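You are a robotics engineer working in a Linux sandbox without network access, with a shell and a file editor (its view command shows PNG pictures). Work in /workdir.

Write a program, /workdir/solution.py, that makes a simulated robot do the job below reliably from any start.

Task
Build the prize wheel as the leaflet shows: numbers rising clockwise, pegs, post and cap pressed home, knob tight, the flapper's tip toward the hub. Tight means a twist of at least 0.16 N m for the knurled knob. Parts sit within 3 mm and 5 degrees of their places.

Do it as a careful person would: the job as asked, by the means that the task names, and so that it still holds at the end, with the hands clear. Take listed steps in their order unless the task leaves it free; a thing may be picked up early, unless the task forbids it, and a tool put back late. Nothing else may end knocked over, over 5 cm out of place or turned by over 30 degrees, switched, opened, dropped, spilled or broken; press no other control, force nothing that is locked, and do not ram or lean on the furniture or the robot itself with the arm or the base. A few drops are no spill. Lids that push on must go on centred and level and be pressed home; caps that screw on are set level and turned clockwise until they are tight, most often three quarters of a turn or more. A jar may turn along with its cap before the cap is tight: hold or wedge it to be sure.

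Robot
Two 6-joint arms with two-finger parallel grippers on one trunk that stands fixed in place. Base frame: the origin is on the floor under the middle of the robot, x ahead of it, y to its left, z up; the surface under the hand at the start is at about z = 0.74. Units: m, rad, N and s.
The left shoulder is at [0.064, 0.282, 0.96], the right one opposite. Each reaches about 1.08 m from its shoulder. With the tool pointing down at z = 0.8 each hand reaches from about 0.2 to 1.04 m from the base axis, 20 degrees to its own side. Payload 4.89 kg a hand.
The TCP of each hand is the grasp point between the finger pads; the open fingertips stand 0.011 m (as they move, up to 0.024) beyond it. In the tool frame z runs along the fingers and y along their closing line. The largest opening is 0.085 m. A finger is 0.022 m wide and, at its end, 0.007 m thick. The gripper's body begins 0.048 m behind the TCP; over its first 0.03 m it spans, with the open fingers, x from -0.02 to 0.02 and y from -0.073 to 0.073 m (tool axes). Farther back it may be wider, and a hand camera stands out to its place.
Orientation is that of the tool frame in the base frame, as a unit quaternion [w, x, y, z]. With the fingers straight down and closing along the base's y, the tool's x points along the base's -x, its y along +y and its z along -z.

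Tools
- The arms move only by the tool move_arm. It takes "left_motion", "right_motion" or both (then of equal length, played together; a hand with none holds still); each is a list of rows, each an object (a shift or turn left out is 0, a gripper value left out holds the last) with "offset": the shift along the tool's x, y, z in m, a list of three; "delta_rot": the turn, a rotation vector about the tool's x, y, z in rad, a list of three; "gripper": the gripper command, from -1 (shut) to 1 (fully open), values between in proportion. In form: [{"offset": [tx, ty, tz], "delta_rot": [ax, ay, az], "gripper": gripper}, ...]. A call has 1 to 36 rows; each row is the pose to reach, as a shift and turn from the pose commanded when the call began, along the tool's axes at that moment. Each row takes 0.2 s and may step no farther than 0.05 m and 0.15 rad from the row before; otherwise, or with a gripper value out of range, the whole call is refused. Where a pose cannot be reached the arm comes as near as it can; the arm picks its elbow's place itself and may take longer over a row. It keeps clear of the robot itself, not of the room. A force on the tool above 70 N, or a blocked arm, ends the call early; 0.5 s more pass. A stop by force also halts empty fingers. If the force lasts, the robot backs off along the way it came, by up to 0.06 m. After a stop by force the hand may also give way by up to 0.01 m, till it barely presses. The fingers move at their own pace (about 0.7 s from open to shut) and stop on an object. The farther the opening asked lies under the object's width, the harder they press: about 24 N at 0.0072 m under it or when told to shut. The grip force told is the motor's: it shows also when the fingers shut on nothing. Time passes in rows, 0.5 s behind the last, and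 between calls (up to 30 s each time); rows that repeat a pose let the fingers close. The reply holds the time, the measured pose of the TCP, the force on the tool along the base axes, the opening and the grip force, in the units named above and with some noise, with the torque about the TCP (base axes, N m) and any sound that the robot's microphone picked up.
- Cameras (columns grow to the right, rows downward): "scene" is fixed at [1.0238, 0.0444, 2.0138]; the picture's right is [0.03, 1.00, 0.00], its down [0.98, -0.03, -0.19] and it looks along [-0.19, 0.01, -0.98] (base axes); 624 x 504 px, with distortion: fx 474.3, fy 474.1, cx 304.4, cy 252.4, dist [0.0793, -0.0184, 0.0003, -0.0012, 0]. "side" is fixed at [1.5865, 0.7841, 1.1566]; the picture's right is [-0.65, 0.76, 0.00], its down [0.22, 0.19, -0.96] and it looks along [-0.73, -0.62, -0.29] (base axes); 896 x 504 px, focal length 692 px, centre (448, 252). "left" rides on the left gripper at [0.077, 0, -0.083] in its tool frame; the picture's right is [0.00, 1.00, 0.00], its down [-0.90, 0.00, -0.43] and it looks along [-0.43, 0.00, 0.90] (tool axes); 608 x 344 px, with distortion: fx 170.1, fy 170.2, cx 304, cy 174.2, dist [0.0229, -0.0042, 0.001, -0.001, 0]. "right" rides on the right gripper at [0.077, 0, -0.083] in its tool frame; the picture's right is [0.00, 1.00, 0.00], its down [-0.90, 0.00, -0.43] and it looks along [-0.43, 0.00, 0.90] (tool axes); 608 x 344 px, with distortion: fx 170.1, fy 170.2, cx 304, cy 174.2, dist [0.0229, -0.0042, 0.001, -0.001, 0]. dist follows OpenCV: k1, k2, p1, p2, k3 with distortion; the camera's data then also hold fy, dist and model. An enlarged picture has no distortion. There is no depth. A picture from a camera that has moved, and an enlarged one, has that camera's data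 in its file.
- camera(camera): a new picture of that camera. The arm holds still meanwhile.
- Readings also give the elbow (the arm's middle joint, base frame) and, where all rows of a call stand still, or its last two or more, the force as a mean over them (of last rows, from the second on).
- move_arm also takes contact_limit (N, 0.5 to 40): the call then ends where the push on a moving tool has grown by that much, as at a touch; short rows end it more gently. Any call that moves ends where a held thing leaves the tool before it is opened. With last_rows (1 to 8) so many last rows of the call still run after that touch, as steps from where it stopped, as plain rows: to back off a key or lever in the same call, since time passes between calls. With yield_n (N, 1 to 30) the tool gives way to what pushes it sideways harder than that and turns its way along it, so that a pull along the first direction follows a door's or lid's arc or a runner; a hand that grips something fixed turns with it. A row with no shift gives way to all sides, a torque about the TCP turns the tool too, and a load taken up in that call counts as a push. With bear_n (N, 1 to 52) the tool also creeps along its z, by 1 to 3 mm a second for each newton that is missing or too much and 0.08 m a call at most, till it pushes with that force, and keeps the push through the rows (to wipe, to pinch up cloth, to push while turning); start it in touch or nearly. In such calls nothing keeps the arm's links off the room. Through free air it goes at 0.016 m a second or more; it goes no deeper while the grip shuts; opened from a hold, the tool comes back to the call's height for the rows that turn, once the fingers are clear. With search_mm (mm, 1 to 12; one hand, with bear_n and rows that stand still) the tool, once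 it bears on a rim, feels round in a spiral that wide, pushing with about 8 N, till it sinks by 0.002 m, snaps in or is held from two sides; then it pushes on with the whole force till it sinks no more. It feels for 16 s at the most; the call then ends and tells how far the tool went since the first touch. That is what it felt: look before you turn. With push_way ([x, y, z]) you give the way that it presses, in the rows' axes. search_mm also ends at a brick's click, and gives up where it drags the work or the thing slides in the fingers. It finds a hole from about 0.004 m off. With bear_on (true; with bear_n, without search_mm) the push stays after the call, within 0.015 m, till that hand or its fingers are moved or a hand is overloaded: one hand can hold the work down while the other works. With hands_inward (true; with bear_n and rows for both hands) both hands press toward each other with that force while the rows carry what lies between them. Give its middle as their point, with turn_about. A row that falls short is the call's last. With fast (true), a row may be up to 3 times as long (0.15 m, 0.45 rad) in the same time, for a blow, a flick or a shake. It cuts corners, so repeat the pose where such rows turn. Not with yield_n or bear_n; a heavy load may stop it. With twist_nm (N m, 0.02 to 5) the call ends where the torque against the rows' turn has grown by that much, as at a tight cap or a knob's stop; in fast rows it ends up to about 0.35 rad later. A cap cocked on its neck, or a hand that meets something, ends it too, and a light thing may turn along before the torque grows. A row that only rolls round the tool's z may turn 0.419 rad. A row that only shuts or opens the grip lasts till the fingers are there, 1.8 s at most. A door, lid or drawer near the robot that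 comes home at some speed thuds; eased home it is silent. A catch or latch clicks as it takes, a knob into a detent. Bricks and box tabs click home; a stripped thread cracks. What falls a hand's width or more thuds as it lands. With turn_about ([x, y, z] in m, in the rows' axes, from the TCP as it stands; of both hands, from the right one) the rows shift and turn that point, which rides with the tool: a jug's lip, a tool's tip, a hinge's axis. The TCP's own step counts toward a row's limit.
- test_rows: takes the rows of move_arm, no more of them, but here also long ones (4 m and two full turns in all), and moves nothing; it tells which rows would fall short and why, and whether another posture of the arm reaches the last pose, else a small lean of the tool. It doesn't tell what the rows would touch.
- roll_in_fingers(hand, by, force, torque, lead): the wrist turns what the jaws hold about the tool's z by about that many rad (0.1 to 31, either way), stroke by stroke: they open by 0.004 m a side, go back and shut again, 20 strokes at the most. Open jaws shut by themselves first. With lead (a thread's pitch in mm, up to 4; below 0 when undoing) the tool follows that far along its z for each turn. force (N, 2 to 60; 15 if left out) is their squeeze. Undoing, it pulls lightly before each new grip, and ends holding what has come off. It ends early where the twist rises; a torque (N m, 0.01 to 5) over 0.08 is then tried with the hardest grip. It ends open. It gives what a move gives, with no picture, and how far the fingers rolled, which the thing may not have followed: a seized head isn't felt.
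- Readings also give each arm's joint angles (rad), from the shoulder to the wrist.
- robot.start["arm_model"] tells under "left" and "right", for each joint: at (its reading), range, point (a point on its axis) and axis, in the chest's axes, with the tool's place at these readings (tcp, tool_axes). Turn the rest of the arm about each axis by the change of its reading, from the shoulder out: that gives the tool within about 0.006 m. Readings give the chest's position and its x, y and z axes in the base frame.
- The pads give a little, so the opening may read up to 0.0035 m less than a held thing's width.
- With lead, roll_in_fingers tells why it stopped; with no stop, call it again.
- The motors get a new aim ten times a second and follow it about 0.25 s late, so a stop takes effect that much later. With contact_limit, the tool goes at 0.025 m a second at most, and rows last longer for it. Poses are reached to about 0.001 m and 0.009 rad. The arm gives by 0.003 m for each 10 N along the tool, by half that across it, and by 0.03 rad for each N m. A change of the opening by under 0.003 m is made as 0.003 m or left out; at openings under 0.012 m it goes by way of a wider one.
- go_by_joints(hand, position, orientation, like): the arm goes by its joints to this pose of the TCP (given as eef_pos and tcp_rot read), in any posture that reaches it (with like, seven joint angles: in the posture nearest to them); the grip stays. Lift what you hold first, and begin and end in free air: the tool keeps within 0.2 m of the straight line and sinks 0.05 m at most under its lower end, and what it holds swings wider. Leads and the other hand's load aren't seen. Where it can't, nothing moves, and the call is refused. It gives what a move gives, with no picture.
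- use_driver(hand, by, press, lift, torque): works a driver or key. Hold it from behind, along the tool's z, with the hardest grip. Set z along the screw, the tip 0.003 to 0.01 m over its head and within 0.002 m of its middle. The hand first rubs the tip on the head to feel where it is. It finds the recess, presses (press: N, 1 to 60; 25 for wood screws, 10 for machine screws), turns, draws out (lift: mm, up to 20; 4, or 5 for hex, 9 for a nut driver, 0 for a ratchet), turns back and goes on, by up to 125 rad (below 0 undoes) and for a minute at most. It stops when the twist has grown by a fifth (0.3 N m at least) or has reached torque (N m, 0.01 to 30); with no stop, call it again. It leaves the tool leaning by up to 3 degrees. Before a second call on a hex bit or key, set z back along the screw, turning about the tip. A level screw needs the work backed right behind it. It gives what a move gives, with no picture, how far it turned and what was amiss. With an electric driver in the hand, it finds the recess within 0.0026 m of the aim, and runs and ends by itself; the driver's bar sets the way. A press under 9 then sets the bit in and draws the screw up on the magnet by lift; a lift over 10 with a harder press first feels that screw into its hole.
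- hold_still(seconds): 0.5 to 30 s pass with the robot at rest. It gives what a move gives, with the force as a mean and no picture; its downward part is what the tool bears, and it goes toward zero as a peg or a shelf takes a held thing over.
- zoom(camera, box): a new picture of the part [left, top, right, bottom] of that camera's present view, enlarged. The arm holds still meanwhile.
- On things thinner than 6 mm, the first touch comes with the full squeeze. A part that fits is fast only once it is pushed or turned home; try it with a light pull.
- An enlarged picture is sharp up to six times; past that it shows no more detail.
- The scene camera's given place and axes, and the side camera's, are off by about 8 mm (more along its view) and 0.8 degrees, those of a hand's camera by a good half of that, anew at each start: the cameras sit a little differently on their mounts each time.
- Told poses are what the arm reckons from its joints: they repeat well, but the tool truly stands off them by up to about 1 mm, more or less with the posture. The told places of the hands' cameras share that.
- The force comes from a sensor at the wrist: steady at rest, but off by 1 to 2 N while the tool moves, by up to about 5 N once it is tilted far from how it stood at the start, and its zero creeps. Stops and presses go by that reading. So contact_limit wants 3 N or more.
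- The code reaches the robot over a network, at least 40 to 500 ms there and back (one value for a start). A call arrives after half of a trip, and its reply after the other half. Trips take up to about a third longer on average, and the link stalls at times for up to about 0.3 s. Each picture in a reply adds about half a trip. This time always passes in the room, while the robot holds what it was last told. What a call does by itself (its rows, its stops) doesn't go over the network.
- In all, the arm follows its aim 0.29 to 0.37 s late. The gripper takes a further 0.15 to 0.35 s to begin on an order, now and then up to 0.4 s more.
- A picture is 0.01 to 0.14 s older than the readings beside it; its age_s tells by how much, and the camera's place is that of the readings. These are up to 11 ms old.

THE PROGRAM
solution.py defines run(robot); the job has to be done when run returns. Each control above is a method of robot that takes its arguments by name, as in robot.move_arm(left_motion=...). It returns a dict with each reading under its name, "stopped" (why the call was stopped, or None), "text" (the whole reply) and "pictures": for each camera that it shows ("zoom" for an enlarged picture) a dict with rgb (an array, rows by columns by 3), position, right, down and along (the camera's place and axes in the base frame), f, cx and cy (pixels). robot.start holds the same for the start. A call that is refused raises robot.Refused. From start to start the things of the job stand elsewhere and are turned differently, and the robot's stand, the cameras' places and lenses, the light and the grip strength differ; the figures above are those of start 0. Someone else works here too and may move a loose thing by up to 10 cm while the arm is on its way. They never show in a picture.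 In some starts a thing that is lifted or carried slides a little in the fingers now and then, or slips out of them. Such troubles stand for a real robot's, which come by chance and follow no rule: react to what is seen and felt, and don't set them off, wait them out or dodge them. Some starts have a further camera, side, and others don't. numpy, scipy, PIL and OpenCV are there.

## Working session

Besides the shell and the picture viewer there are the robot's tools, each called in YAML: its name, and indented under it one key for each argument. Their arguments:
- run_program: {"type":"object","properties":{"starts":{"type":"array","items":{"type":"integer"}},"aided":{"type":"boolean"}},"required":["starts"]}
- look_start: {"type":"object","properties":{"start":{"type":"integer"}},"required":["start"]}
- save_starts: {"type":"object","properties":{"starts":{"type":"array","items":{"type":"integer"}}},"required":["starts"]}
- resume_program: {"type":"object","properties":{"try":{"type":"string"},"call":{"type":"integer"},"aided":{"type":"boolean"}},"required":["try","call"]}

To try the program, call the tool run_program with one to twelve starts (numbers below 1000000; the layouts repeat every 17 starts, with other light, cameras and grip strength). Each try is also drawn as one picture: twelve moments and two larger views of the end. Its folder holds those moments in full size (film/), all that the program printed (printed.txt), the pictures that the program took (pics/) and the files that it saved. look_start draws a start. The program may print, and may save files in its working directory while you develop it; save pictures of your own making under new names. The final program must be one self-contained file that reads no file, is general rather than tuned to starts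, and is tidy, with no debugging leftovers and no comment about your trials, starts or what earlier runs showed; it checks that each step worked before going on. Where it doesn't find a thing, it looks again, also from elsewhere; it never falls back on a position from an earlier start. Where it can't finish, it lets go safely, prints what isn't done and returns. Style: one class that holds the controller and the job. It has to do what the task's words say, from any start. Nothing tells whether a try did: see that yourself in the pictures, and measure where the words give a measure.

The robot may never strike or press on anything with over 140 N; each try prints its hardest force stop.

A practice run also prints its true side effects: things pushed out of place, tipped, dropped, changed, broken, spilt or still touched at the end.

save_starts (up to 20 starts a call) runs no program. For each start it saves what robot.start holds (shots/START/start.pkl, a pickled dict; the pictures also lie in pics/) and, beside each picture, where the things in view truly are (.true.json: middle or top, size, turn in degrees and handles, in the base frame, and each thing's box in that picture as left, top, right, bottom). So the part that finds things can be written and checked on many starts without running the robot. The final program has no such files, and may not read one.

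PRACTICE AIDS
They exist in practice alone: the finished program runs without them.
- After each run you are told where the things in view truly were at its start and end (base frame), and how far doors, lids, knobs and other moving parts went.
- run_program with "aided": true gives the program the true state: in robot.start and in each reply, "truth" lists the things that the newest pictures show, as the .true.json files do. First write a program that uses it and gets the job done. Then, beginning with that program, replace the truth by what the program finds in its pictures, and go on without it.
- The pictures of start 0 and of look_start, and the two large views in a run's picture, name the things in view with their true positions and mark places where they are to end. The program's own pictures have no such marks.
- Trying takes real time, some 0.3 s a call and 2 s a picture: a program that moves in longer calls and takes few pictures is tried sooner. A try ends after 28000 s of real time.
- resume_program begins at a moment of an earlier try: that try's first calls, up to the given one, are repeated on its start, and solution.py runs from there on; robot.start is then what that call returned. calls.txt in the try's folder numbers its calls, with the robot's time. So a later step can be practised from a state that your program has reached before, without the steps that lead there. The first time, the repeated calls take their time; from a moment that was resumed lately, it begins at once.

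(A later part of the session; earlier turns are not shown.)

```bash
cd /workdir; cat src/i_job.py
```

```text
    # ------------------------------------------------------------ handling

    def opening(self, hand, tool, width, solids):
        """The widest useful opening around a part for which the fingers have room."""
        for spare in np.array([20, 14, 10, 8]) * MM:
            if self.room(hand, tool[None], hand_spheres(width + spare), solids).min() > 2.5 * MM:
                return width + spare
        return width + 6 * MM

    @staticmethod
    def alike(name, T, like):
        """Of the poses that are all the same as T for a round part, the one nearest to like."""
        return T @ turn(z=heading(inverse(T) @ like)) if KINDS[name].turns == 1 or name in PEGS else T

    def lift(self, hand, height=HOVER):
        self.relax(hand)
        self.go(hand, shift(z=height) @ self.tool(hand), pace=0.5)

    def descend(self, hand, tool, width, name):
        """Brings the open fingers down around a thing."""
        over = max(s.corners[:, 2].max() for s in self.things[name].solids) - tool[2, 3] + fingertip(width)
        self.go(hand, shift(z=max(over, 10 * MM) + 6 * MM) @ tool, width)
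        self.slide(hand, tool, contact_limit=6)
        self.note("at grasp", twist_between(tool, self.tool(hand)) / MM, self.force(hand))
        if self.tool(hand)[2, 3] > tool[2, 3] + 2.5 * MM:
            raise Trouble(f"the fingers met something at the {name}")
        self.relax(hand)

    def take(self, move):
        """Looks at a part from above, grips it and lifts it. Returns False if it lies otherwise than planned."""
        hand, name, hold = move.hand, move.name, move.hold
        self.travel(hand, shift(z=HOVER + KINDS[name].rest[2, 3]) @ move.part @ hold.tool, hold.span + 20 * MM)
        self.measure(hand, name)
        part = self.alike(name, self.things[name].T, move.part)
        tool, solids = part @ hold.tool, self.solids([name])
        if norm(twist_between(move.part, part)[3:]) > 0.5 or np.isinf(self.effort(hand, tool[None], hold.span + 6 * MM, solids)):
            return False
        self.descend(hand, tool, self.opening(hand, tool, hold.span, solids), name)
        self.grip(hand, 0)
        self.note("grip", self.width(hand), hold.width, self.force(hand))
        if not hold.width - 4 * MM < self.width(hand) < hold.span + 2 * MM:
            raise Trouble(f"the fingers missed the {name}")
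        grip = inverse(self.tool(hand)) @ tool @ inverse(hold.square)
        grip[1, 3] = inverse(hold.square)[1, 3]
        self.held = Record(hand=hand, name=name, grip=grip, width=hold.width)
        self.lift(hand)
        return True

    def let_go(self):
        """Opens the fingers and lifts them off."""
        hand, name = self.held.hand, self.held.name
        self.relax(hand)
        self.held = None
        self.grip(hand, self.opening(hand, self.tool(hand), self.width(hand) + 1.5 * MM, self.solids([name])))
        self.lift(hand)

    def height_over(self, place):
        return self.things[self.held.name].T[2, 3] - place[2, 3]

    def set_down(self, place):
        """Lays the held part on a free place of the table."""
        hand, name, planned = self.held.hand, self.held.name, place @ inverse(self.held.grip)
        self.travel(hand, shift(z=25 * MM) @ planned)
        self.slide(hand, shift(z=-6 * MM) @ planned, contact_limit=4)
        self.note("laid", name, self.height_over(place) / MM)
        self.let_go()
        self.set_thing(name, place)

    def lay_aside(self):
        """Lays the held part down wherever the hand can do so best."""
        hand, name = self.held.hand, self.held.name
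        places = np.vstack([shift(*spot, TABLE) @ spins(12) @ KINDS[name].rest for spot in self.free_spots(name)])
        costs = self.effort(hand, places @ inverse(self.held.grip), self.held.width + 8 * MM, self.solids([name]))
        self.set_down(places[costs.argmin()])

    def bear(self, hand, force, tools=None, **options):
        """Bears straight down with a force, in one place or along a way."""
        self.move(hand, tools or [self.tool(hand)] * 6, bear_n=force, push_way=(-self.tool(hand)[2, :3]).tolist(), **options)
        self.note("bore", force, self.force(hand), self.heard)

    def drag(self, move):
        """Pulls a part over the table with the shut fingertips."""
        hand, name, before = move.hand, move.name, self.middle(move.name)
        self.travel(hand, shift(z=HOVER) @ move.tool, OPEN / 2)
        self.measure(hand, name)
        tool = shift(*self.middle(name) - before) @ move.tool
        self.go(hand, shift(z=CLOSE) @ tool, 0)
        if not self.slide(hand, shift(z=-5 * MM) @ tool, contact_limit=4):
            raise Trouble(f"the fingertips missed the {name}")
        self.bear(hand, 4)
        self.bear(hand, 4, list(self.line(self.tool(hand), move.step @ self.tool(hand))[::2]))
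        self.set_thing(name, move.step @ self.things[name].T)
        self.lift(hand)

    def goal_for(self, place, planned):
        """The tool's pose that brings the held part to a place, near to the planned pose of the tool."""
        return self.alike(self.held.name, place, planned @ self.held.grip) @ inverse(self.held.grip)

    def rocked(self, name, place):
        """A peg's place as it leans when the wheel rocks under the push on its rim."""
        if name not in PEGS:
            return place
        axis = np.cross(UP, unit((place - self.things["wheel"].T)[:3, 3]))
        return nudged(place @ shift(z=10 * MM), np.r_[0, 0, 0, axis * 2 * DEG]) @ shift(z=-10 * MM)

    def insert(self, place, planned, search):
        """Lowers the held part onto a place till it touches, with a last look at it just before it can
        meet a rim. Returns whether it went in."""
        hand, name, fitting = self.held.hand, self.held.name, FITTINGS[self.held.name]
        self.slide(hand, shift(z=fitting.entry + 8 * MM) @ self.goal_for(place, planned), contact_limit=5)
        self.measure_load()
        goal = self.goal_for(place, planned)
        if not self.possible(hand, goal, self.held.width, self.solids([name])):
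            raise Trouble(f"the {name} has slid too far in the fingers")
        over = shift(z=fitting.entry + 5 * MM) @ goal
        touched = self.follow(hand, [*self.line(self.tool(hand), over), *self.line(over, shift(z=-8 * MM) @ goal)], contact_limit=5)
        self.note("down", name, touched, self.height_over(place) / MM, self.force(hand), twist_between(goal, self.tool(hand)) / MM)
        if search and self.height_over(place) > fitting.within:
            self.bear(hand, 8, search_mm=4)
            self.relax(hand)
            self.slide(hand, shift(z=-8 * MM - self.height_over(place)) @ self.tool(hand), contact_limit=5)
            self.note("searched", name, self.height_over(place) / MM, self.force(hand), twist_between(goal, self.tool(hand)) / MM)
        return touched and self.height_over(place) < fitting.within

    def fit(self, move):
        """Brings the held part into its seat, lets it go and checks it there."""
        hand, name, host = move.hand, move.name, SEATS[move.name][0]
        above = shift(z=FITTINGS[name].entry + 30 * MM)
        for attempt in range(3):
            self.travel(hand, above @ self.things[host].T @ move.seat @ move.hold.tool)
            self.measure_seat(hand, name)
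            place = self.things[host].T @ move.seat
            if self.insert(self.rocked(name, place), place @ move.hold.tool, attempt > 0):
                self.let_go()
                seat = self.alike(name, move.seat, np.eye(4))
                self.set_thing(name, self.things[host].T @ seat, seat)
                self.inspect(hand, name)
                return
            self.lift(hand, above[2, 3] - self.height_over(place))
        raise Trouble(f"the {name} doesn't go into its seat")

    def reach_for(self, name, tools, width, angles=(0,)):
        """Brings the handier hand over a fitted thing. Of the tool's poses in its frame it returns the
        one that serves best while the thing turns by the angles."""
        ways = self.things[name].T @ np.array([turn(z=angle) for angle in angles])[:, None] @ tools
        options = []
        for hand in HANDS:
            joints = self.joints_for(hand, ways)
            costs = self.effort(hand, ways.reshape(-1, 4, 4), width, self.solids([name, *PEGS])).reshape(len(ways), -1).max(0)
            costs += 0.1 * np.abs(joints[0] - self.joints_for(hand, self.tool(hand))).sum(1)
            costs[(np.abs(np.diff(joints[..., 5], axis=0)) > 1).any(0)] = np.inf
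            options.append((costs.min(), hand, tools[costs.argmin()]))
        cost, hand, tool = min(options, key=lambda option: option[0])
        if np.isinf(cost):
            raise Trouble(f"no hand can get at the {name}")
        above = shift(z=40 * MM) @ self.things[name].T @ tool
        self.travel(hand, above, width)
        self.inspect(hand, name)
        self.travel(hand, above, width)
        return hand, tool

    def spin(self, name, angle):
        """Turns the wheel on its axle or the flapper on its pin."""
        handle = HANDLES[name if name == "flapper" else "peg" if self.fitted("cover") else "hub"]
        angles, width = np.linspace(0, angle, int(abs(angle) / (8 * DEG)) + 2), handle.width + 8 * MM
        hand, tool = self.reach_for(name, handle.tools, width, angles)
        start = self.things[name].T
        self.descend(hand, start @ tool, width, name)
        self.grip(hand, handle.width - 3 * MM)
        self.follow(hand, [start @ turn(z=step) @ tool for step in angles], pace=0.7)
        self.note("turned", self.force(hand), self.reading[hand + "_ft_torque"])
        self.grip(hand, width)
        self.move_thing(name, start @ turn(z=angle))
        self.lift(hand)
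        self.inspect(hand, name)

    def tighten(self):
        """Screws the knob down till it is tight."""
        handle = HANDLES["knob"]
        hand, tool = self.reach_for("knob", handle.tools, handle.width + 8 * MM, span(0.9, 0.45))
        tool = self.things["knob"].T @ tool
        self.slide(hand, shift(z=28 * MM) @ tool)
        for _ in range(6):
            self.slide(hand, tool, contact_limit=6)
            reply = self.call("roll_in_fingers", hand=hand, by=17, lead=THREAD_LEAD, torque=TIGHT, force=30)
            self.note("rolled", twist_between(tool, self.tool(hand)) / MM, self.force(hand), {k: v for k, v in reply.items() if k not in self.robot.start and k != "text"}, reply["text"].splitlines()[-3:])
            if reply["stopped"]:
                self.lift(hand)
                return
        raise Trouble("the knob doesn't get tight")

    def secure(self, name):
        """Presses or screws a part home, and feels with the shut fingertips that it is."""
        if name == "knob":
            self.tighten()
        top = shift(z=KINDS[name].corners[:, 2].max()) @ DOWN @ shift(z=-fingertip(0))
        hand, tool = self.reach_for(name, ROUND @ top, 0)
        tool, self.heard = self.things[name].T @ tool, ""
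        self.go(hand, shift(z=14 * MM) @ tool)
        touched, home = self.slide(hand, shift(z=-10 * MM) @ tool, contact_limit=5), False
        self.note("touched", name, touched, twist_between(tool, self.tool(hand)) / MM, self.force(hand), self.heard)
        for force in (6,) if name == "knob" else (12, 20, 28, 36):
            if touched and not home:
                self.move(hand, [shift(*self.force(hand) * GIVE * (1, 1, 0)) @ self.tool(hand)])
                self.bear(hand, force)
                home = "snap" in self.heard or (force != 12 and self.tool(hand)[2, 3] - tool[2, 3] < FITTINGS[name].home)
                self.note("pressed", name, home, twist_between(tool, self.tool(hand)) / MM)
        self.lift(hand, 40 * MM)
        self.inspect(hand, name)
        if not home:
            raise Trouble(f"the {name} doesn't go home")
        if name == "cap":
            self.review(["flapper"])
        self.home.add(name)

    # ------------------------------------------------------------ the job

    def advance(self, names):
        """Makes the next move toward fitting the easiest of some alike parts."""
        if self.missing(names) == names:
            raise Trouble(f"the {names[0]} isn't to be seen")
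        move = self.choose([name for name in names if name in self.things])
        self.note("plan", move)
        if hasattr(move, "step"):
            self.drag(move)
        elif getattr(move, "turn", 0):
            self.spin("wheel", move.turn)
        elif not self.take(move):
            return
        elif hasattr(move, "place"):
            self.set_down(move.place)
        else:
            self.fit(move)

    def turn_due(self, name):
        """How far the wheel has to turn for its blue segment to face the post, or the flapper for its tip
        to face the hub."""
        T, goal = (self.things[SEGMENTS[4]].T, 0) if name == "wheel" else (self.things[name].T, np.pi)
        return wrap(goal - heading(inverse(self.things["base"].T) @ T))

    def undone(self):
        return [name for name in sum(STEPS, []) if not self.fitted(name) or not (FITTINGS[name].home is None or name in self.home)]

    def due(self):
        """The parts that the leaflet's first open step still asks for."""
        return next(filter(None, ([name for name in names if name in self.undone()] for names in STEPS)), [])

    def next_move(self):
        """Does the next thing of the leaflet's first open step."""
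        if self.due() == ["cover"]:
            self.review(SEGMENTS)
        loose = [name for name in self.due() if not self.fitted(name)]
        if self.fitted("flapper") and abs(self.turn_due("flapper")) > 2.5 * DEG:
            self.spin("flapper", self.turn_due("flapper"))
        elif loose in (["cover"], ["flapper"]) and abs(self.turn_due("wheel")) > 5 * DEG:
            self.spin("wheel", np.clip(self.turn_due("wheel"), -120 * DEG, 120 * DEG))
        elif loose:
            self.advance(loose)
        else:
            self.secure(self.due()[0])

    def finished(self):
        return not self.undone() and abs(self.turn_due("flapper")) <= 2.5 * DEG

    def clear_hands(self):
        """Gets the hands empty and away from all things."""
        for hand in HANDS:
            if self.tool(hand)[2, 3] < TABLE + 0.14:
                if not self.held and self.reading[hand + "_finger_force"] > 2:
                    self.grip(hand, self.width(hand) + 8 * MM)
                self.lift(hand, TABLE + 0.15 - self.tool(hand)[2, 3])
        if self.held:
            self.lay_aside()
        self.park()

    def build(self):
        """Works through the leaflet. After a setback it clears the hands and takes stock."""
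        self.rise()
        troubled, moves, fewest = False, 0, np.inf
        while not self.finished() and self.doubt < MOST_SETBACKS and moves < MOST_MOVES:
            try:
                if troubled:
                    self.clear_hands()
                    if self.table is not None:
                        self.survey()
                troubled, moves = False, moves + 1
                self.checkpoint()
                self.get_bearings() if self.table is None else self.next_move()
            except Trouble as trouble:
                print(f"Setback: {trouble}.")
                troubled, self.doubt = True, self.doubt + 1
            left = len(self.undone()) + sum(not self.fitted(name) for name in SEATS)
            if left < fewest:
                self.doubt, self.ghosts, moves, fewest = 0, [], 0, left
        try:
            self.clear_hands()
        except Trouble as trouble:
            print(f"The hands aren't clear: {trouble}.")
        print("The prize wheel is built." if self.finished() else f"Not done: {', '.join(self.undone()) or 'aiming the flapper'}.")


def run(robot):
    WheelBuilder(robot).build()
```

```bash
cd /workdir; cat src/h_eye.py
```

```text
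    # ------------------------------------------------------------ looking

    def snap(self, camera, box=None):
        reply = self.call("zoom", camera=camera, box=[float(b) for b in box]) if box else self.call("camera", camera=camera)
        view = self.view_of(reply["pictures"]["zoom" if box else camera])
        view.pose = view.told @ self.trim[camera]
        for hand in HANDS:
            view.arms += placed(fingers(self.width(hand)) if hand == camera else HAND, self.tool(hand))
        return view

    def look(self, camera, centre, radius):
        """An enlarged view of what lies within a radius of a point."""
        lens = self.lens[camera]
        lens.pose = (self.tool(camera) @ self.mount[camera] if camera in HANDS else lens.told) @ self.trim[camera]
        around = self.project(lens, centre + radius * BEVELS)
        share = np.clip((np.ptp(around, axis=0) / lens.size).max(), 1 / 6, 1)
        corner = np.clip((around.min(0) + around.max(0) - share * lens.size) / 2, 0, (1 - share) * lens.size)
        return self.snap(camera, [*corner, *(corner + share * lens.size)])

    def overview(self, camera):
        """A camera's whole view and enlarged parts of it."""
        size = self.lens[camera].size
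        return [self.snap(camera)] + [self.snap(camera, [*corner * size, *(corner + 0.4) * size])
                                      for corner in grid((0, 0.3, 0.6), (0, 0.3, 0.6))]

    def adjust(self, camera, views, found, spread):
        """Trims a camera so that all its views show the base at one pose. found: where each shows it now."""
        start, trim, amounts = self.things["base"].T, self.trim[camera], np.zeros(12)
        for reach in (30, 6, 4, 3, 2, 2):
            T, fits = nudged(start, (amounts * spread)[:6]), []
            for view, guess in zip(views, found or [T] * len(views)):
                rows, miss, weight = self.edge_rows(view, BASE, guess, 3 if found else reach)
                axes, lever = view.pose[:3, :3], guess[:3, 3] - view.pose[:3, 3]
                by_camera = -np.c_[rows[:, :3] @ axes, (rows[:, 3:] + np.cross(lever, rows[:, :3])) @ axes]
                fits.append((np.c_[rows, by_camera] * spread, miss + rows @ twist_between(T, guess), weight * 0.3))
            rows, miss, weight = map(np.concatenate, zip(*fits))
            amounts += self.robust_step(rows, miss, weight, amounts, reach)
            self.trim[camera], found = trim @ nudged(np.eye(4), (amounts * spread)[6:]), None
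            for view in views:
                view.pose = view.told @ self.trim[camera]
        self.set_thing("base", nudged(start, (amounts * spread)[:6]))
        support = np.mean((weight > 0) & (np.abs(miss) < 1.5)) if len(miss) else 0
        self.note("adjust", camera, support, twist_between(np.eye(4), self.trim[camera]) / MM, self.things["base"].T[:3, 3])
        if support < 0.4:
            raise Trouble(f"the {camera} camera doesn't show the base clearly")

    def vantages(self, hand, centre, distance, room):
        """Roomy poses of the tool from which its camera sees a point, the easiest first."""
        tools = np.array([shift(*centre) @ turn(z=yaw) @ DOWN @ turn(x=side) @ turn(y=tilt) @ shift(-0.03, 0, -distance)
                          for yaw, side, tilt in grid(np.arange(0, 360, 20), (-15, 0, 15), (-25, -12, 0, 15)) * DEG])
        joints = self.joints_for(hand, tools)
        free = self.room(hand, tools, hand_spheres(OPEN), self.solids(), 2 * room).min(1) > room
        cost = np.abs(joints[:, 5]) + np.abs(joints[:, 3:5] - (0, np.pi / 2)).sum(1)
        able = np.flatnonzero(free & self.in_range(joints) & (joints[:, 2] > 0.4) & (np.abs(joints[:, 5]) < 2))
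        return tools[able[cost[able].argsort()]]

    def calibrate(self, hand):
        """Finds how the hand's camera truly sits, from unlike views of the base."""
        tools = self.vantages(hand, self.things["base"].T[:3, 3] + 20 * MM * UP, 0.16, 40 * MM)
        if not len(tools):
            raise Trouble(f"the {hand} hand can't look at the base")
        chosen = [0]
        for _ in range(3):
            chosen.append(np.min([norm(rotvec(inverse(tools[k]) @ tools) * (2, 2, 1)) for k in chosen], 0).argmax())
        views, found = [], []
        for k in sorted(chosen, key=lambda k: self.joints_for(hand, tools[k])[5]):
            self.travel(hand, tools[k], OPEN)
            T = self.things["base"].T
            view = self.look(hand, carry(T, np.array([25, 0, 20]) * MM), 0.13)
            view.screens = self.solids(["base"])
            T = self.match(view, BASE, T, 15 * MM if views else 45 * MM, 0.1, 12)[0]
            T, support = self.refine([view], BASE, T, np.diag([8 * MM] * 3 + [0.02] * 3), (8, 6, 4, 3, 2))
            self.note("calibrate", hand, support, T[:3, 3])
            if support > 0.4:
                views.append(view)
                found.append(T)
                self.set_thing("base", shift(*T[:2, 3], TABLE) @ turn(z=heading(T)))
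        if len(views) < 3:
            raise Trouble(f"the {hand} camera doesn't find the base")
        self.adjust(hand, views, found, np.array([0.02, 0.02, 0, 0, 0, 0.1] + [5 * MM] * 3 + [0.01] * 3))

    def get_bearings(self):
        """Charts the table and brings all cameras into agreement about the base."""
        self.trim = dict.fromkeys(self.lens, np.eye(4))
        self.park()
        self.chart_things(self.overview("scene"), list(KINDS))
        for hand in HANDS:
            if "base" not in self.things:
                self.chart_things(self.overview(hand), self.missing(KINDS))
        if "base" not in self.things:
            raise Trouble("the base isn't to be seen")
        seen = self.things["base"].T
        for hand in HANDS:
            self.calibrate(hand)
        self.park()
        close = self.look("scene", carry(seen, np.array([25, 0, 20]) * MM), 0.13)
        close.screens = self.solids(["base"])
        seen = self.match(close, BASE, seen, 25 * MM, 0.1, 12)[0]
        seen = self.refine([close], BASE, seen, np.diag([0.01, 0.01, 0.03, 0, 0, 0.05]), (8, 6, 4, 3, 2))[0]
        self.adjust("scene", [close], [seen], np.array([0] * 6 + [8 * MM, 8 * MM, 25 * MM] + [0.015] * 3))
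        self.table = self.chart_things(self.overview("scene"), [name for name in KINDS if name != "base"]).limits
        self.seek()

    def missing(self, names):
        return [name for name in names if name not in self.things]

    def survey(self):
        """Finds the work and all loose parts anew."""
        self.park()
        self.find_work()
        self.chart_things(self.overview("scene"), [name for name in ("rack", *SEATS) if not self.fitted(name)], self.ghosts)
        self.seek()

    def find_work(self):
        """Follows the base, with all that is on it, if it has been pushed away."""
        top = "wheel" if self.fitted("wheel") else "base"
        T = self.things[top].T
        view = self.look("scene", T[:3, 3], 0.24)
        view.screens = self.solids([top])
        found, support = self.match(view, KINDS[top].body, T, 0.11, steps=25)
        self.note("work", top, support, found)
        if support > 0.5 and norm((found - T)[:2, 3]) > 5 * MM:
            self.set_thing("base", shift(*(found - T)[:2, 3]) @ self.things["base"].T)
            view.screens = self.solids(["base"])
            self.set_thing("base", self.match(view, BASE, self.things["base"].T, 3 * MM, np.pi)[0])

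    def look_down(self, centre, distance):
        """Brings the handier hand's camera over a point. Returns the hand, or None if none gets there."""
        for hand in sorted(HANDS, key=lambda hand: norm(self.tool(hand)[:3, 3] - centre)):
            tools = self.vantages(hand, centre, distance, 25 * MM)
            if len(tools):
                self.travel(hand, tools[self.chance.integers(min(len(tools), 1 + 8 * self.doubt))], OPEN)
                return hand
        return None

    def seek(self):
        """Looks for missing things with the hand cameras: from afar, from around the base, and in their seats."""
        base = self.things["base"].T
        for spot in (*HANDS, *carry(base, np.c_[polar(0.2, np.arange(4) * 90 * DEG), np.zeros(4)])):
            if self.missing(KINDS):
                self.note("seek", self.missing(KINDS), spot)
                hand = spot if isinstance(spot, str) else self.look_down(spot, 0.2)
                if hand:
                    self.chart_things(self.overview(hand), self.missing(KINDS))
        for name in self.missing(self.due()):
            host, seats = self.seats(name)
            for seat in seats[::len(ROUND) if len(seats) >= len(ROUND) else 1]:
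                hand = name not in self.things and self.look_down((self.things[host].T @ seat)[:3, 3], 0.12)
                if hand:
                    self.measure_seat(hand, name)
                    self.set_thing(name, self.things[host].T @ seat, seat)
                    if not self.sighted(hand, name, 0.65):
                        del self.things[name]

    def locate(self, view, name, slide):
        """Measures a thing that stands near its recorded pose. Returns whether the view shows it there."""
        sort, T = KINDS[name], self.things[name].T
        view.screens = self.solids([name])
        guesses = [T]
        if name in PEGS and not self.fitted(name):
            middle = shift(*carry(T, np.array([0, 0, 20 * MM])))
            guesses = middle @ spins(4) @ inverse(middle) @ T
        swing = 0 if sort.turns == 1 or name == "rack" else 2.5 / sort.turns
        fits = [self.match(view, sort.body, guess, slide, swing) for guess in guesses]
        T, support = max(fits, key=lambda fit: fit[1])
        if name == "wheel":
            T = self.wheel_turn(view, T)
        self.note("locate", name, support, T, view)
        if support > 0.55:
            self.move_thing(name, T)
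        return support > 0.55

    def wheel_turn(self, view, T):
        """The wheel's pose, turned so that ribs, segments and holes lie as the view shows them."""
        riders = [name for name in SEGMENTS + PEGS if self.fitted(name)]
        view.screens = self.solids(["wheel", *riders])
        face = joined(RIBS, MOUTHS, *[moved(KINDS[name].body, self.things[name].seat) for name in riders])
        spin = np.diag([0.5 * MM, 0.5 * MM, 0, 0, 0, 0.02])
        for _ in range(2):
            T = self.sweep(view, face, T, grid(*[[0]] * 5, span(30 * DEG, 0.5 * DEG)), 1.5)[0]
            T = T @ turn(z=self.sectors_off(view, T) * 60 * DEG)
        T = self.refine([view], face, T, spin, (4, 3, 2))[0]
        return self.refine([view], shape([WHEEL.edges, MOUTHS.edges], WHEEL.cones, WHEEL.solids + face.solids), T, spin, (4, 3, 2))[0]

    def sectors_off(self, view, T):
        """By how many sectors the wheel is turned against T, as the segments' colours tell."""
        if not self.fitted(SEGMENTS[0]):
            return 0
        first = self.things[SEGMENTS[0]].seat @ shift(z=11 * MM)
        spots = np.array([carry(T @ spin @ first, grid((-18, 0, 18), (-18, 18), [0]) * MM) for spin in spins(6)])
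        pixels = self.project(view, spots)
        shown = (pixels > 0).all(-1) & (pixels < view.size).all(-1)
        shown &= ~hidden(view.arms + view.screens, spots.reshape(-1, 3), view.pose[:3, 3]).reshape(shown.shape)
        if shown.any(1).sum() < 3:
            return 0
        hues = (np.log(self.sample(view.rgb, pixels)) @ TONE_PLANES.T)[shown][:, 1:] / GAMMA
        colours = np.array([COLOURS[KINDS[name if self.fitted(name) else "wheel"].colour][0][1:] for name in SEGMENTS])
        misses = [hues - colours[(k - np.nonzero(shown)[0]) % 6] for k in range(6)]
        return int(np.argmin([norm(miss - np.median(miss, 0)).mean() + 0.04 * (k > 0) for k, miss in enumerate(misses)]))

    def middle(self, name):
        return carry(self.things[name].T, KINDS[name].corners.mean(0))

    def measure(self, hand, name):
        """Measures a loose part and the things next to it."""
        sort, centre = KINDS[name], self.middle(name)
        view = self.look(hand, centre, sort.radius + 25 * MM)
        if not self.locate(view, name, 14 * MM):
            self.ghosts.append(self.things[name].T[:3, 3])
            raise Trouble(f"the {name} isn't where it was")
        for other, thing in list(self.things.items()):
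            near = gaps(thing.solids, centre[None], np.array([sort.radius]), 1.0)[0] < 25 * MM
            if near and other != name and thing.seat is None and other not in ("base", "leaflet", "post"):
                self.locate(view, other, 7 * MM)

    def measure_work(self, hand):
        """Measures where the base stands and how the wheel is turned on it."""
        base, top = self.things["base"].T, "wheel" if self.fitted("wheel") else "base"
        if not self.locate(self.look(hand, carry(base, np.array([20, 0, 30]) * MM), 0.125), top, 8 * MM):
            raise Trouble(f"the {top} isn't where it was")
        T = self.things[top].T
        if top == "wheel" and norm((T - base)[:2, 3]) > 2 * MM:
            self.set_thing("base", shift(*(T - base)[:2, 3]) @ base)
            self.move_thing("wheel", T)

    def measure_seat(self, hand, name):
        """Measures the place that a part goes to. The held wheel hides its own."""
        if name != "wheel":
            self.measure_work(hand)
        if name == "post":
            self.locate(self.look(hand, carry(self.things["base"].T, np.array([SOCKET, 0, 15]) * MM), 35 * MM), "base", 4 * MM)
        elif SEATS[name][0] == "post":
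            self.locate(self.look(hand, self.middle("post"), 40 * MM), "post", 3 * MM)

    def fit_load(self, view, tool):
        """The held part's pose. It may have slid or swung between the pads since it was last seen."""
        body, T = KINDS[self.held.name].body, tool @ self.held.grip
        axes, pivot = tool[:3, :3].T, carry(tool, np.array([0, 0, fingertip(self.held.width) - 5 * MM]))
        moves = np.block([[axes, 0 * axes], [np.cross(axes, T[:3, 3] - pivot), axes]])
        blur = max(0.6 * MM * view.f / norm(pivot - view.pose[:3, 3]), 1.5)
        fits = [(doubt, *self.refine([view], body, guess, moves * freedom)) for doubt, twists, freedom in SLIPS
                for guess in self.sweep(view, body, T, twists @ moves, blur)]
        vague = min(20 * MM / KINDS[self.held.name].radius, 1)  # a small part shows less of how it leans
        return max(fits, key=lambda fit: fit[2] - vague * fit[0] - 15 * norm((fit[1] - T)[:3, 3]))[1:]

    def measure_load(self):
        """Measures how the held part sits in the fingers."""
        hand, name = self.held.hand, self.held.name
        tool = self.tool(hand)
        view = self.look(hand, self.middle(name), 0.7 * KINDS[name].radius + 14 * MM)
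        T, support = self.fit_load(view, tool)
        self.note("load", name, support, T, view, twist_between(self.held.grip, inverse(tool) @ T) / MM)
        if support < 0.45:
            raise Trouble(f"the {name} doesn't sit in the fingers as it should")
        self.held.grip = inverse(tool) @ T
        self.set_thing(name, T)

    def sighted(self, hand, name, least):
        """Looks whether a part lies at its seat. A segment that lies awry there counts as loose again."""
        sort, T = KINDS[name], self.things[name].T
        view = self.look(hand, self.middle(name), sort.radius + 14 * MM)
        view.screens = self.solids([name])
        if name == "flapper":
            found, support = self.match(view, sort.body, T, 2 * MM, np.pi, 2)
        elif FITTINGS[name].home is None:
            found, support = self.match(view, sort.body, T, 6 * MM, 0.1 * (name in SEGMENTS))
        else:
            heights = grid([0], [0], np.arange(0, FITTINGS[name].entry, 0.5 * MM), [0], [0], [0])
            fits = [self.refine([view], sort.body, guess, np.diag([1 * MM] * 3 + [0.03, 0.03, 0]), (8, 6, 4, 3, 2))
                    for guess in self.sweep(view, sort.body, T, heights, 3.0)]
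            found, support = max(fits, key=lambda fit: fit[1])
        off = twist_between(T, found)
        self.note("inspect", name, support, found, view, twist_between(np.eye(4), inverse(T) @ found) / MM)
        if support > least and name == "flapper":
            self.move_thing(name, T @ turn(z=off[5]))
        elif support > least and name in SEGMENTS and (norm(off[:2]) > 2 * MM or abs(off[5]) > 2.5 * DEG):
            self.set_thing(name, found)
        return support > least

    def review(self, names):
        """Takes a clear look at fitted parts. Those that aren't there count as missing."""
        hand = self.look_down(np.mean([self.middle(name) for name in names], 0), 0.12)
        if hand:
            self.measure_work(hand)
        for name in names:
            if not hand or not self.sighted(hand, name, 0.5):
                del self.things[name]
                self.home.discard(name)

    def inspect(self, hand, name):
        """Makes sure that a part that was let go is at its seat."""
        self.measure_work(hand)
        if name != "wheel" and not self.sighted(hand, name, 0.6):
            self.review([name])
        if name not in self.things:
            raise Trouble(f"the {name} isn't in its seat")
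```

```bash
cd /workdir; cat src/c_link.py src/z_dev.py; cat pr.sh; cat build.py
```

```text
class Trouble(Exception):
    """A step did not work out."""


class WheelBuilder:
    """The controller and the job."""

    def __init__(self, robot):
        self.robot = robot
        self.reading = dict(robot.start)
        self.lens = {camera: self.view_of(robot.start["pictures"][camera]) for camera in ("scene", *HANDS)}
        self.mount = {hand: inverse(self.tool(hand)) @ self.lens[hand].told for hand in HANDS}
        self.trim = dict.fromkeys(self.lens, np.eye(4))  # from each camera's told pose to its true one
        self.unloaded = dict.fromkeys(HANDS, np.zeros(3))  # the force that each hand reads in free air
        self.things = {}
        self.held = None
        self.home = set()  # the parts that are pressed or screwed home
        self.heard = ""
        self.table = None
        self.ghosts = []  # places where a close look did not bear the scene camera out
        self.doubt = 0  # setbacks since the last progress; they make the planner try other ways
        self.chance = np.random.default_rng(0)

    def set_thing(self, name, T, seat=None):
        """Records where a thing is. A seat is its pose on the thing that carries it."""
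        skirt = SKIRT if name == "wheel" and seat is not None else []
        self.things[name] = Record(T=T, seat=seat, solids=placed(KINDS[name].body.solids + skirt, T))
        for other, thing in self.things.items():
            if thing.seat is not None and SEATS[other][0] == name:
                self.set_thing(other, T @ thing.seat, thing.seat)

    def move_thing(self, name, T):
        seat = self.things[name].seat
        self.set_thing(name, T, seat if seat is None else inverse(self.things[SEATS[name][0]].T) @ T)

    def fitted(self, name):
        return name in self.things and self.things[name].seat is not None

    # ------------------------------------------------------------ moving

    def call(self, control, **arguments):
        try:
            reply = getattr(self.robot, control)(**arguments)
        except self.robot.Refused as refusal:
            raise Trouble(f"{control} was refused: {refusal}")
        self.reading.update(reply)
        self.heard += str(reply.get("heard", ""))
        if self.held:
            name, hand = self.held.name, self.held.hand
            self.set_thing(name, self.tool(hand) @ self.held.grip)
            if "left the tool" in str(reply.get("stopped")) or self.width(hand) < self.held.width - 5 * MM:
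                self.note("DROP", name, self.things[name].T)
                self.held = None
                del self.things[name]
                raise Trouble(f"the {name} slipped out of the fingers")
        return reply

    def tool(self, hand):
        return pose(self.reading[hand + "_eef_pos"], Rotation.from_quat(np.roll(self.reading[hand + "_tcp_rot"], -1)).as_matrix())

    def width(self, hand):
        return self.reading[hand + "_width"]

    def force(self, hand):
        return self.reading[hand + "_force"] - self.unloaded[hand]

    def rows(self, hand, tools, width=None):
        local = inverse(self.tool(hand)) @ np.array(tools)
        grip = {} if width is None else dict(gripper=float(np.clip(2 * width / OPEN - 1, -1, 1)))
        return [dict(offset=T[:3, 3].tolist(), delta_rot=w.tolist(), **grip) for T, w in zip(local, rotvec(local))]

    def move(self, hand, tools, width=None, **options):
        """Plays one row for each pose. Returns whether a touch ended it, as was asked."""
        stopped = self.call("move_arm", **{hand + "_motion": self.rows(hand, tools, width)}, **options)["stopped"]
        if stopped and "as was asked" not in stopped and "search_mm" not in options:
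            raise Trouble(f"the {hand} hand was {stopped}")
        return bool(stopped)

    def follow(self, hand, way, width=None, pace=1.0, **options):
        """Moves the tool along a list of close poses. Returns whether a touch ended it."""
        way = np.array(way)
        steps = np.maximum(norm(np.diff(way[:, :3, 3], axis=0)) / ROW_SHIFT,
                           norm(rotvec(way[1:] @ np.linalg.inv(way[:-1]))) / ROW_TURN) / pace
        done = np.r_[0, np.cumsum(steps + 1e-9)]
        marks = np.interp(np.linspace(0, done[-1], int(done[-1]) + 2)[1:], done, np.arange(len(way)))
        tools = [nudged(way[k], twist_between(way[k], way[k + 1]) * (mark - k))
                 for mark, k in zip(marks, np.minimum(np.int32(marks), len(way) - 2))]
        while tools:
            near = norm(rotvec(inverse(self.tool(hand)) @ np.array(tools[:35]))) < 2.0
            count = np.r_[near, False].argmin()
            batch, tools = tools[:count], tools[count:]
            if self.move(hand, batch + batch[-1:], width, **options):
                return True
            if norm(self.tool(hand)[:3, 3] - batch[-1][:3, 3]) > 8 * MM and not options:
                raise Trouble(f"the {hand} hand fell short")
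        return False

    def slide(self, hand, goal, width=None, **options):
        """Moves the tool in a straight line. Returns whether a touch ended it."""
        return self.follow(hand, self.line(self.tool(hand), goal), width, **options)

    def go(self, hand, way, width=None, pace=1.0):
        """Moves the tool through free air, along a way or straight to a pose."""
        self.follow(hand, way if way.ndim == 3 else self.line(self.tool(hand), way), width, pace)
        self.unloaded[hand] = np.array(self.reading[hand + "_force"])

    def grip(self, hand, width):
        self.move(hand, [self.tool(hand)], width)

    def relax(self, hand):
        """Takes back the push of the arm, which gives like a spring."""
        for _ in range(3):
            if norm(self.force(hand)) > 3:
                self.move(hand, [shift(*self.force(hand) * GIVE) @ self.tool(hand)] * 2)

    def travel(self, hand, goal, width=None):
        """Parks the other hand and brings this one to a pose, over or around all things."""
        other = HANDS[hand == "left"]
        if norm(twist_between(self.tool(other), PARKED[other])) > 0.03:
            self.go(other, self.route(other, PARKED[other], self.width(other)))
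        off = twist_between(self.tool(hand), goal)
        if norm(off[:3]) > 2 * MM or norm(off[3:]) > 0.02 or (width is not None and abs(width - self.width(hand)) > 4 * MM):
            self.go(hand, self.route(hand, goal, max(self.width(hand), width or 0)), width)

    def park(self):
        self.travel("left", PARKED["left"])

    def rise(self):
        """Lifts both hands from where they start and parks them, clear of the view and of all things."""
        motions = {}
        for hand in HANDS:
            start, end = self.tool(hand), PARKED[hand]
            top = pose((*start[:2, 3], end[2, 3]), start[:3, :3])
            tools = [nudged(a, twist_between(a, b) * k / count) for a, b, count in ((start, top, 4), (top, end, 12))
                     for k in range(1, count + 1)]
            motions[hand + "_motion"] = self.rows(hand, tools + [end])
        self.call("move_arm", **motions)



# ======== development hooks (not part of the final program)
import base64, pickle, time, traceback, zlib
np.set_printoptions(precision=2, suppress=True, linewidth=200)
STATE = None
STOP = None


class Dev(WheelBuilder):
    calls = 0
    shots = 0
    truth = {}

    def call(self, control, **arguments):
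        self.calls += 1
        reply = super().call(control, **arguments)
        if reply.get("stopped"):
            print("   stop:", str(reply["stopped"])[:110])
        if reply.get("truth"):
            self.truth = reply["truth"]
        return reply

    def note(self, *args):
        out, T = [], None
        for a in args:
            if isinstance(a, np.ndarray) and a.shape == (4, 4):
                T = a
                out.append("(%.1f %.1f %.1f h%.1f t%.1f)" % (*(a[:3, 3] * 1000 - (0, 0, 740)), heading(a) / DEG, np.arccos(min(a[2, 2], 1)) / DEG))
            elif isinstance(a, Record) and hasattr(a, "rgb"):
                im = np.clip(np.maximum(a.rgb, 0) ** (1 / GAMMA) * 255 - 14, 0, 255).astype(np.uint8)[:, :, ::-1].copy()
                for p in self.seen_edges(a, KINDS[args[1]].body, T)[1]:
                    cv2.circle(im, (int(p[0] * 16), int(p[1] * 16)), 10, (255, 0, 255), -1, cv2.LINE_AA, 4)
                self.shots += 1
                tag = "v%03d_%s_%s" % (self.shots, args[0], args[1].replace(" ", ""))
                cv2.imwrite(tag + ".jpg", im)
                keep = {**vars(a), "rgb": a.rgb.astype(np.float16)}
                pickle.dump((keep, args[1], T, {n: (t.T, t.seat) for n, t in self.things.items()}, self.held and vars(self.held), {h: self.tool(h) for h in HANDS}), open(tag + ".pkl", "wb"))
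                out.append("v%03d" % self.shots)
            elif isinstance(a, Record) and hasattr(a, "step"):
                out.append("%s %s DRAG %s cost %.1f" % (a.name, a.hand, a.step[:2, 3], a.cost))
            elif isinstance(a, Record):
                out.append("%s %s %s tilt %d w%.0f cost %.1f turn %d %s" % (a.name, a.hand, "rough" * a.hold.rough, round(a.hold.tilt / DEG), a.hold.width / MM, a.cost, round(getattr(a, "turn", 0) / DEG), a.place[:2, 3] if hasattr(a, "place") else ""))
            elif isinstance(a, float):
                out.append("%.4g" % a)
            elif isinstance(a, np.ndarray) and args[0] in ('calibrate', 'adjust') and a.shape == (3,):
                out.append(str(a * 1000))
            else:
                out.append(str(a))
        if args[0] != "find":
            print("[%d %.0fs]" % (self.calls, self.reading["time"]), *out)

    def checkpoint(self):
        keep = {k: v for k, v in vars(self).items() if k not in ("robot", "lens")}
        keep["reading"] = {k: v for k, v in self.reading.items() if k != "pictures"}
        keep["things"] = {n: (t.T, t.seat) for n, t in self.things.items()}
        keep["lens"] = {c: Record(**{**vars(v), "rgb": None}) for c, v in self.lens.items()}
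        pickle.dump(keep, open("state%04d.pkl" % self.calls, "wb"))
        print("== checkpoint", self.calls, "real %.0f" % (time.time() - BEGAN))
        if STOP and self.fitted(STOP):
            raise KeyboardInterrupt


def run(robot):
    global BEGAN
    BEGAN = time.time()
    if STATE:
        job = Dev.__new__(Dev)
        vars(job).update(pickle.loads(zlib.decompress(base64.b64decode(STATE))))
        job.rise = lambda: None
        job.robot, things, job.things = robot, job.things, {}
        for name, (T, seat) in things.items():
            job.set_thing(name, T, seat)
        job.reading.update(robot.start)
    else:
        job = Dev(robot)
    try:
        job.build()
    except KeyboardInterrupt:
        pass
    except Exception:
        print(traceback.format_exc()[-700:])
    print("real %.0f s, %d calls" % (time.time() - BEGAN, job.calls))
    print("\n" * 1900)
#!/bin/bash
# ./pr.sh RUNDIRPREFIX [width] [regex]
cat runs/$1*/printed.txt | grep -v '^ *$' | grep -v 'stop: stopped in row .* hand): the force on the tool changed' | grep -v '^    \|^  File\|^== checkpoint' | grep -E "${3:-.}" | cut -c1-${2:-200}
"""python3 build.py [final] [state=FILE] [stop=NAME] [extra=FILE]"""
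import sys,glob,re,base64,zlib
opt=dict(a.split('=') if '=' in a else (a,1) for a in sys.argv[1:])
src=''.join(open(f).read() for f in sorted(glob.glob('/workdir/src/[a-y]_*.py')))
if 'final' in opt:
    src=''.join(l for l in src.splitlines(True) if not re.match(r'\s*self\.(note|checkpoint)\(',l))
else:
    dev=open('/workdir/src/z_dev.py').read()
    if 'state' in opt: dev=dev.replace('STATE = None','STATE = %r'%base64.b64encode(zlib.compress(open(opt['state'],'rb').read())).decode())
    if 'stop' in opt: dev=dev.replace('STOP = None','STOP = %r'%opt['stop'])
    src+=dev
    if 'extra' in opt: src+=open(opt['extra']).read()
open('/workdir/solution.py','w').write(src)
compile(src,'solution.py','exec')
print(len(src.splitlines()),'lines')
```

```bash
cd /workdir; ./pr.sh 019_start17 170 'touched|pressed|bore|Setback|down peg' | head -120
```

```text
Setback: the segment 6 slipped out of the fingers.
[214 344s] down peg 4 True 2.998 [0.2 1.  1.9] [ 0.15 -0.47  3.06 -3.49  0.11  0.53]
[231 376s] down peg 3 True 2.879 [-0.5 -0.4  1.3] [ 0.25 -0.66  2.88  1.15  3.22 -2.08]
[256 416s] down peg 2 True 2.954 [-0.4  0.2  1.4] [ 0.24 -0.15  2.91 -0.77 -3.7  -0.56]
[282 463s] down peg 6 True 8.453 [ 0.5  1.1 -0.4] [ 0.26  0.8   8.4   1.29 -3.73 -2.64]
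[288 470s] down peg 6 True 4.142 [-0.5 -0.4  1.2] [ 0.25  0.02  4.18 -0.24  4.89  2.62]
Setback: the peg 1 slipped out of the fingers.
[346 563s] down peg 1 True 2.185 [ 0.  -0.2  2.1] [ 0.2  -0.63  2.05 -6.51  1.14  3.03]
[373 611s] down peg 5 True 2.915 [-0.2  0.3  1.3] [ 0.27  0.02  2.84  3.13 -1.15  5.  ]
[383 626s] touched peg 1 True [ 0.12 -0.03  0.04 -7.12 -1.13 -7.35] [-0.1 -0.7  1.8] 
[385 628s] bore 12 [-0.1 -0.1  9.5] snap
[385 628s] pressed peg 1 True [ 0.62 -0.23 -3.96 -8.79 -4.76 -2.88]
[395 638s] touched peg 2 True [ 0.67 -0.44  1.64  1.13 -7.12 -6.85] [-0.5 -0.6  1.7] 
[397 641s] bore 12 [-0.1 -0.5 11.9] 
[397 641s] pressed peg 2 False [  1.17  -0.54  -0.16  -0.54 -10.76  -6.85]
[399 644s] bore 20 [-0.8 -1.1 19.6] snap
[399 644s] pressed peg 2 True [  0.67  -0.44  -4.16  -1.37 -12.57  -4.2 ]
[411 662s] touched peg 3 True [ 0.6  -0.29  1.97 -8.2  -0.85  5.46] [ 0.3 -0.1  2.2] 
[413 664s] bore 12 [ 0.5 -0.1 11.3] 
[413 664s] pressed peg 3 False [ 0.3   0.11  0.47 -6.15 -6.49  5.46]
[415 668s] bore 20 [-0.6  0.  20.3] snap
[415 668s] pressed peg 3 True [ 0.9   0.71 -4.13 -3.59 -7.69  5.46]
[430 683s] touched peg 4 True [ 0.94  0.95  1.5  -0.92  1.78  1.13] [ 0.7 -0.1  2. ] 
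[432 686s] bore 12 [ 0.9 -0.3 10.3] 
[432 686s] pressed peg 4 False [ 1.04  1.15 -0.1   0.86  2.7   1.13]
[434 689s] bore 20 [-0.2  0.4 19.3] snap
[434 689s] pressed peg 4 True [ 1.74  1.15 -4.2   3.61 -2.63  1.13]
[445 700s] touched peg 5 True [ 0.53  0.82  1.33  4.44 -0.53 -2.94] [-0.6  0.8  1.4] 
[447 703s] bore 12 [ 0.2 -0.3 11.6] 
[447 703s] pressed peg 5 False [ 0.93  0.62  0.53  5.11 -2.42 -2.94]
[449 706s] bore 20 [-0.9 -0.8 19.9] 
[449 706s] pressed peg 5 False [ 1.33  0.52  0.23  3.91 -4.97 -2.94]
[451 709s] bore 28 [-1.1 -1.6 27.9] 
[451 709s] pressed peg 5 False [ 2.03  0.42 -0.17  5.26 -8.74 -4.82]
[453 712s] bore 36 [-0.9 -2.2 35.5] 
[453 712s] pressed peg 5 False [  2.63   0.22  -0.27   6.6  -12.5   -2.94]
Setback: the peg 5 doesn't go home.
[478 736s] touched peg 5 True [ 0.8   0.   -2.9   3.06  3.25  0.45] [-0.1 -0.4  1.3] 
[480 739s] bore 12 [-0.7 -1.4 11.5] 
[480 739s] pressed peg 5 False [ 1.7  -0.2  -3.6   3.75  1.38  0.45]
[482 742s] bore 20 [-0.9 -1.8 19.2] 
[482 742s] pressed peg 5 True [ 2.1  -0.3  -3.9   2.57 -1.19  0.45]
[493 753s] touched peg 6 True [ 0.62 -0.17  1.56  3.76  1.38  0.32] [-0.4  1.1  0.6] 
[495 756s] bore 12 [-1.8  0.6 11.4] 
[495 756s] pressed peg 6 False [ 0.52  0.33  0.46 -2.38 -5.13  2.2 ]
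[497 759s] bore 20 [-3.7 -1.  18.7] 
[497 759s] pressed peg 6 False [ 0.32  0.63  0.16 -4.26 -5.82  0.32]
[499 762s] bore 28 [-5.7 -2.1 27.4] 
[499 762s] pressed peg 6 False [ 0.22  0.53 -0.14 -6.14 -6.51  0.32]
[501 765s] bore 36 [-5.4 -2.4 35.1] 
[501 765s] pressed peg 6 False [  0.02   0.23  -0.44  -4.76 -10.26   0.32]
Setback: the peg 6 doesn't go home.
[526 790s] touched peg 6 True [ 0.41 -0.62 -3.12 -1.91  0.59 -2.3 ] [0.4 0.  1.9] 
[528 793s] bore 12 [-1.5 -0.9 10.5] 
[528 793s] pressed peg 6 False [ 0.61 -1.12 -3.62 -4.41 -0.73 -2.3 ]
[530 796s] bore 20 [-1.4 -0.7 18.7] 
[530 796s] pressed peg 6 True [ 0.71 -2.02 -4.02 -6.19 -6.46 -2.3 ]
Setback: the cover slipped out of the fingers.
[637 1082s] touched knob True [-0.06 -0.08  4.    1.04 -3.86  0.74] [ 0.2 -0.1  1.5] 
[639 1085s] bore 6 [-1.  -0.7  6.2] 
[639 1085s] pressed knob False [-0.16 -0.08  3.9   1.04 -3.86  0.74]
Setback: the knob doesn't go home.
[667 1126s] touched knob True [-0.06 -0.28  4.2  -6.01  5.99 -1.95] [-0.2  0.4  0.9] 
[669 1129s] bore 6 [-1.2  1.1  5.8] 
[669 1129s] pressed knob False [ 0.34 -0.48  4.2  -6.01  3.99 -1.95]
Setback: the knob doesn't go home.
[698 1173s] touched knob True [-0.46 -0.08  4.2  -0.73 -5.61  1.24] [-0.4 -0.7  0.8] 
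[700 1176s] bore 6 [-1.9 -1.3  6. ] 
[700 1176s] pressed knob False [-0.46 -0.08  4.1  -2.31 -6.83  1.24]
Setback: the knob doesn't go home.
[729 1221s] touched knob True [-0.46  0.12  4.3   1.54 -3.69 -3.46] [0.2 0.2 0.9] 
[731 1224s] bore 6 [-1.3  0.7  5.6] 
[731 1224s] pressed knob False [-0.46  0.12  4.3  -0.31 -4.46 -3.46]
Setback: the knob doesn't go home.
[759 1264s] touched knob True [-0.26 -0.18  4.   -0.52  1.93 -1.71] [-0.1 -0.6  1. ] 
[761 1267s] bore 6 [-1.4 -1.2  5.9] 
[761 1267s] pressed knob False [-0.36 -0.18  4.   -1.93 -0.52 -1.71]
Setback: the knob doesn't go home.
[789 1309s] touched knob True [-0.26 -0.38  4.3   1.   -1.73 -3.93] [-0.1 -0.1  1.1] 
[791 1312s] bore 6 [-1.   0.2  3.6] 
[791 1312s] pressed knob False [-0.26 -0.38  4.3   1.   -1.73 -3.93]
Setback: the knob doesn't go home.
[819 1354s] touched knob True [ 0.54  0.42  4.    0.76  1.85 -4.45] [-1.   0.4  1.3] 
[821 1357s] bore 6 [-2.2 -0.2  5.8] 
[821 1357s] pressed knob False [ 0.44  0.42  4.    2.61  1.09 -6.29]
Setback: the knob doesn't go home.
[853 1409s] touched knob True [-0.26 -0.58  4.1   0.28 -4.46 -3.93] [ 0.3 -0.3  0.5] 
[855 1412s] bore 6 [-1.7 -1.2  6.9] 
[855 1412s] pressed knob False [-0.26 -0.68  4.1  -1.45 -5.47 -3.93]
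Setback: the knob doesn't go home.
[884 1454s] touched knob True [-0.16  0.12  4.4  -1.58 -1.22 -0.34] [0.2 0.2 1.2] 
[886 1457s] bore 6 [-1.1  0.7  5.5] 
[886 1457s] pressed knob False [-0.16  0.12  4.4  -3.17 -2.44 -0.34]
Setback: the knob doesn't go home.
[915 1501s] touched knob True [ 0.24  0.42  4.2  -2.81  0.36 -3.14] [ 0.4 -0.1  1.8] 
[917 1504s] bore 6 [-0.8  0.6  6. ] 
[917 1504s] pressed knob False [ 0.34  0.22  4.2  -1.58 -1.22 -3.14]
Setback: the knob doesn't go home.
```

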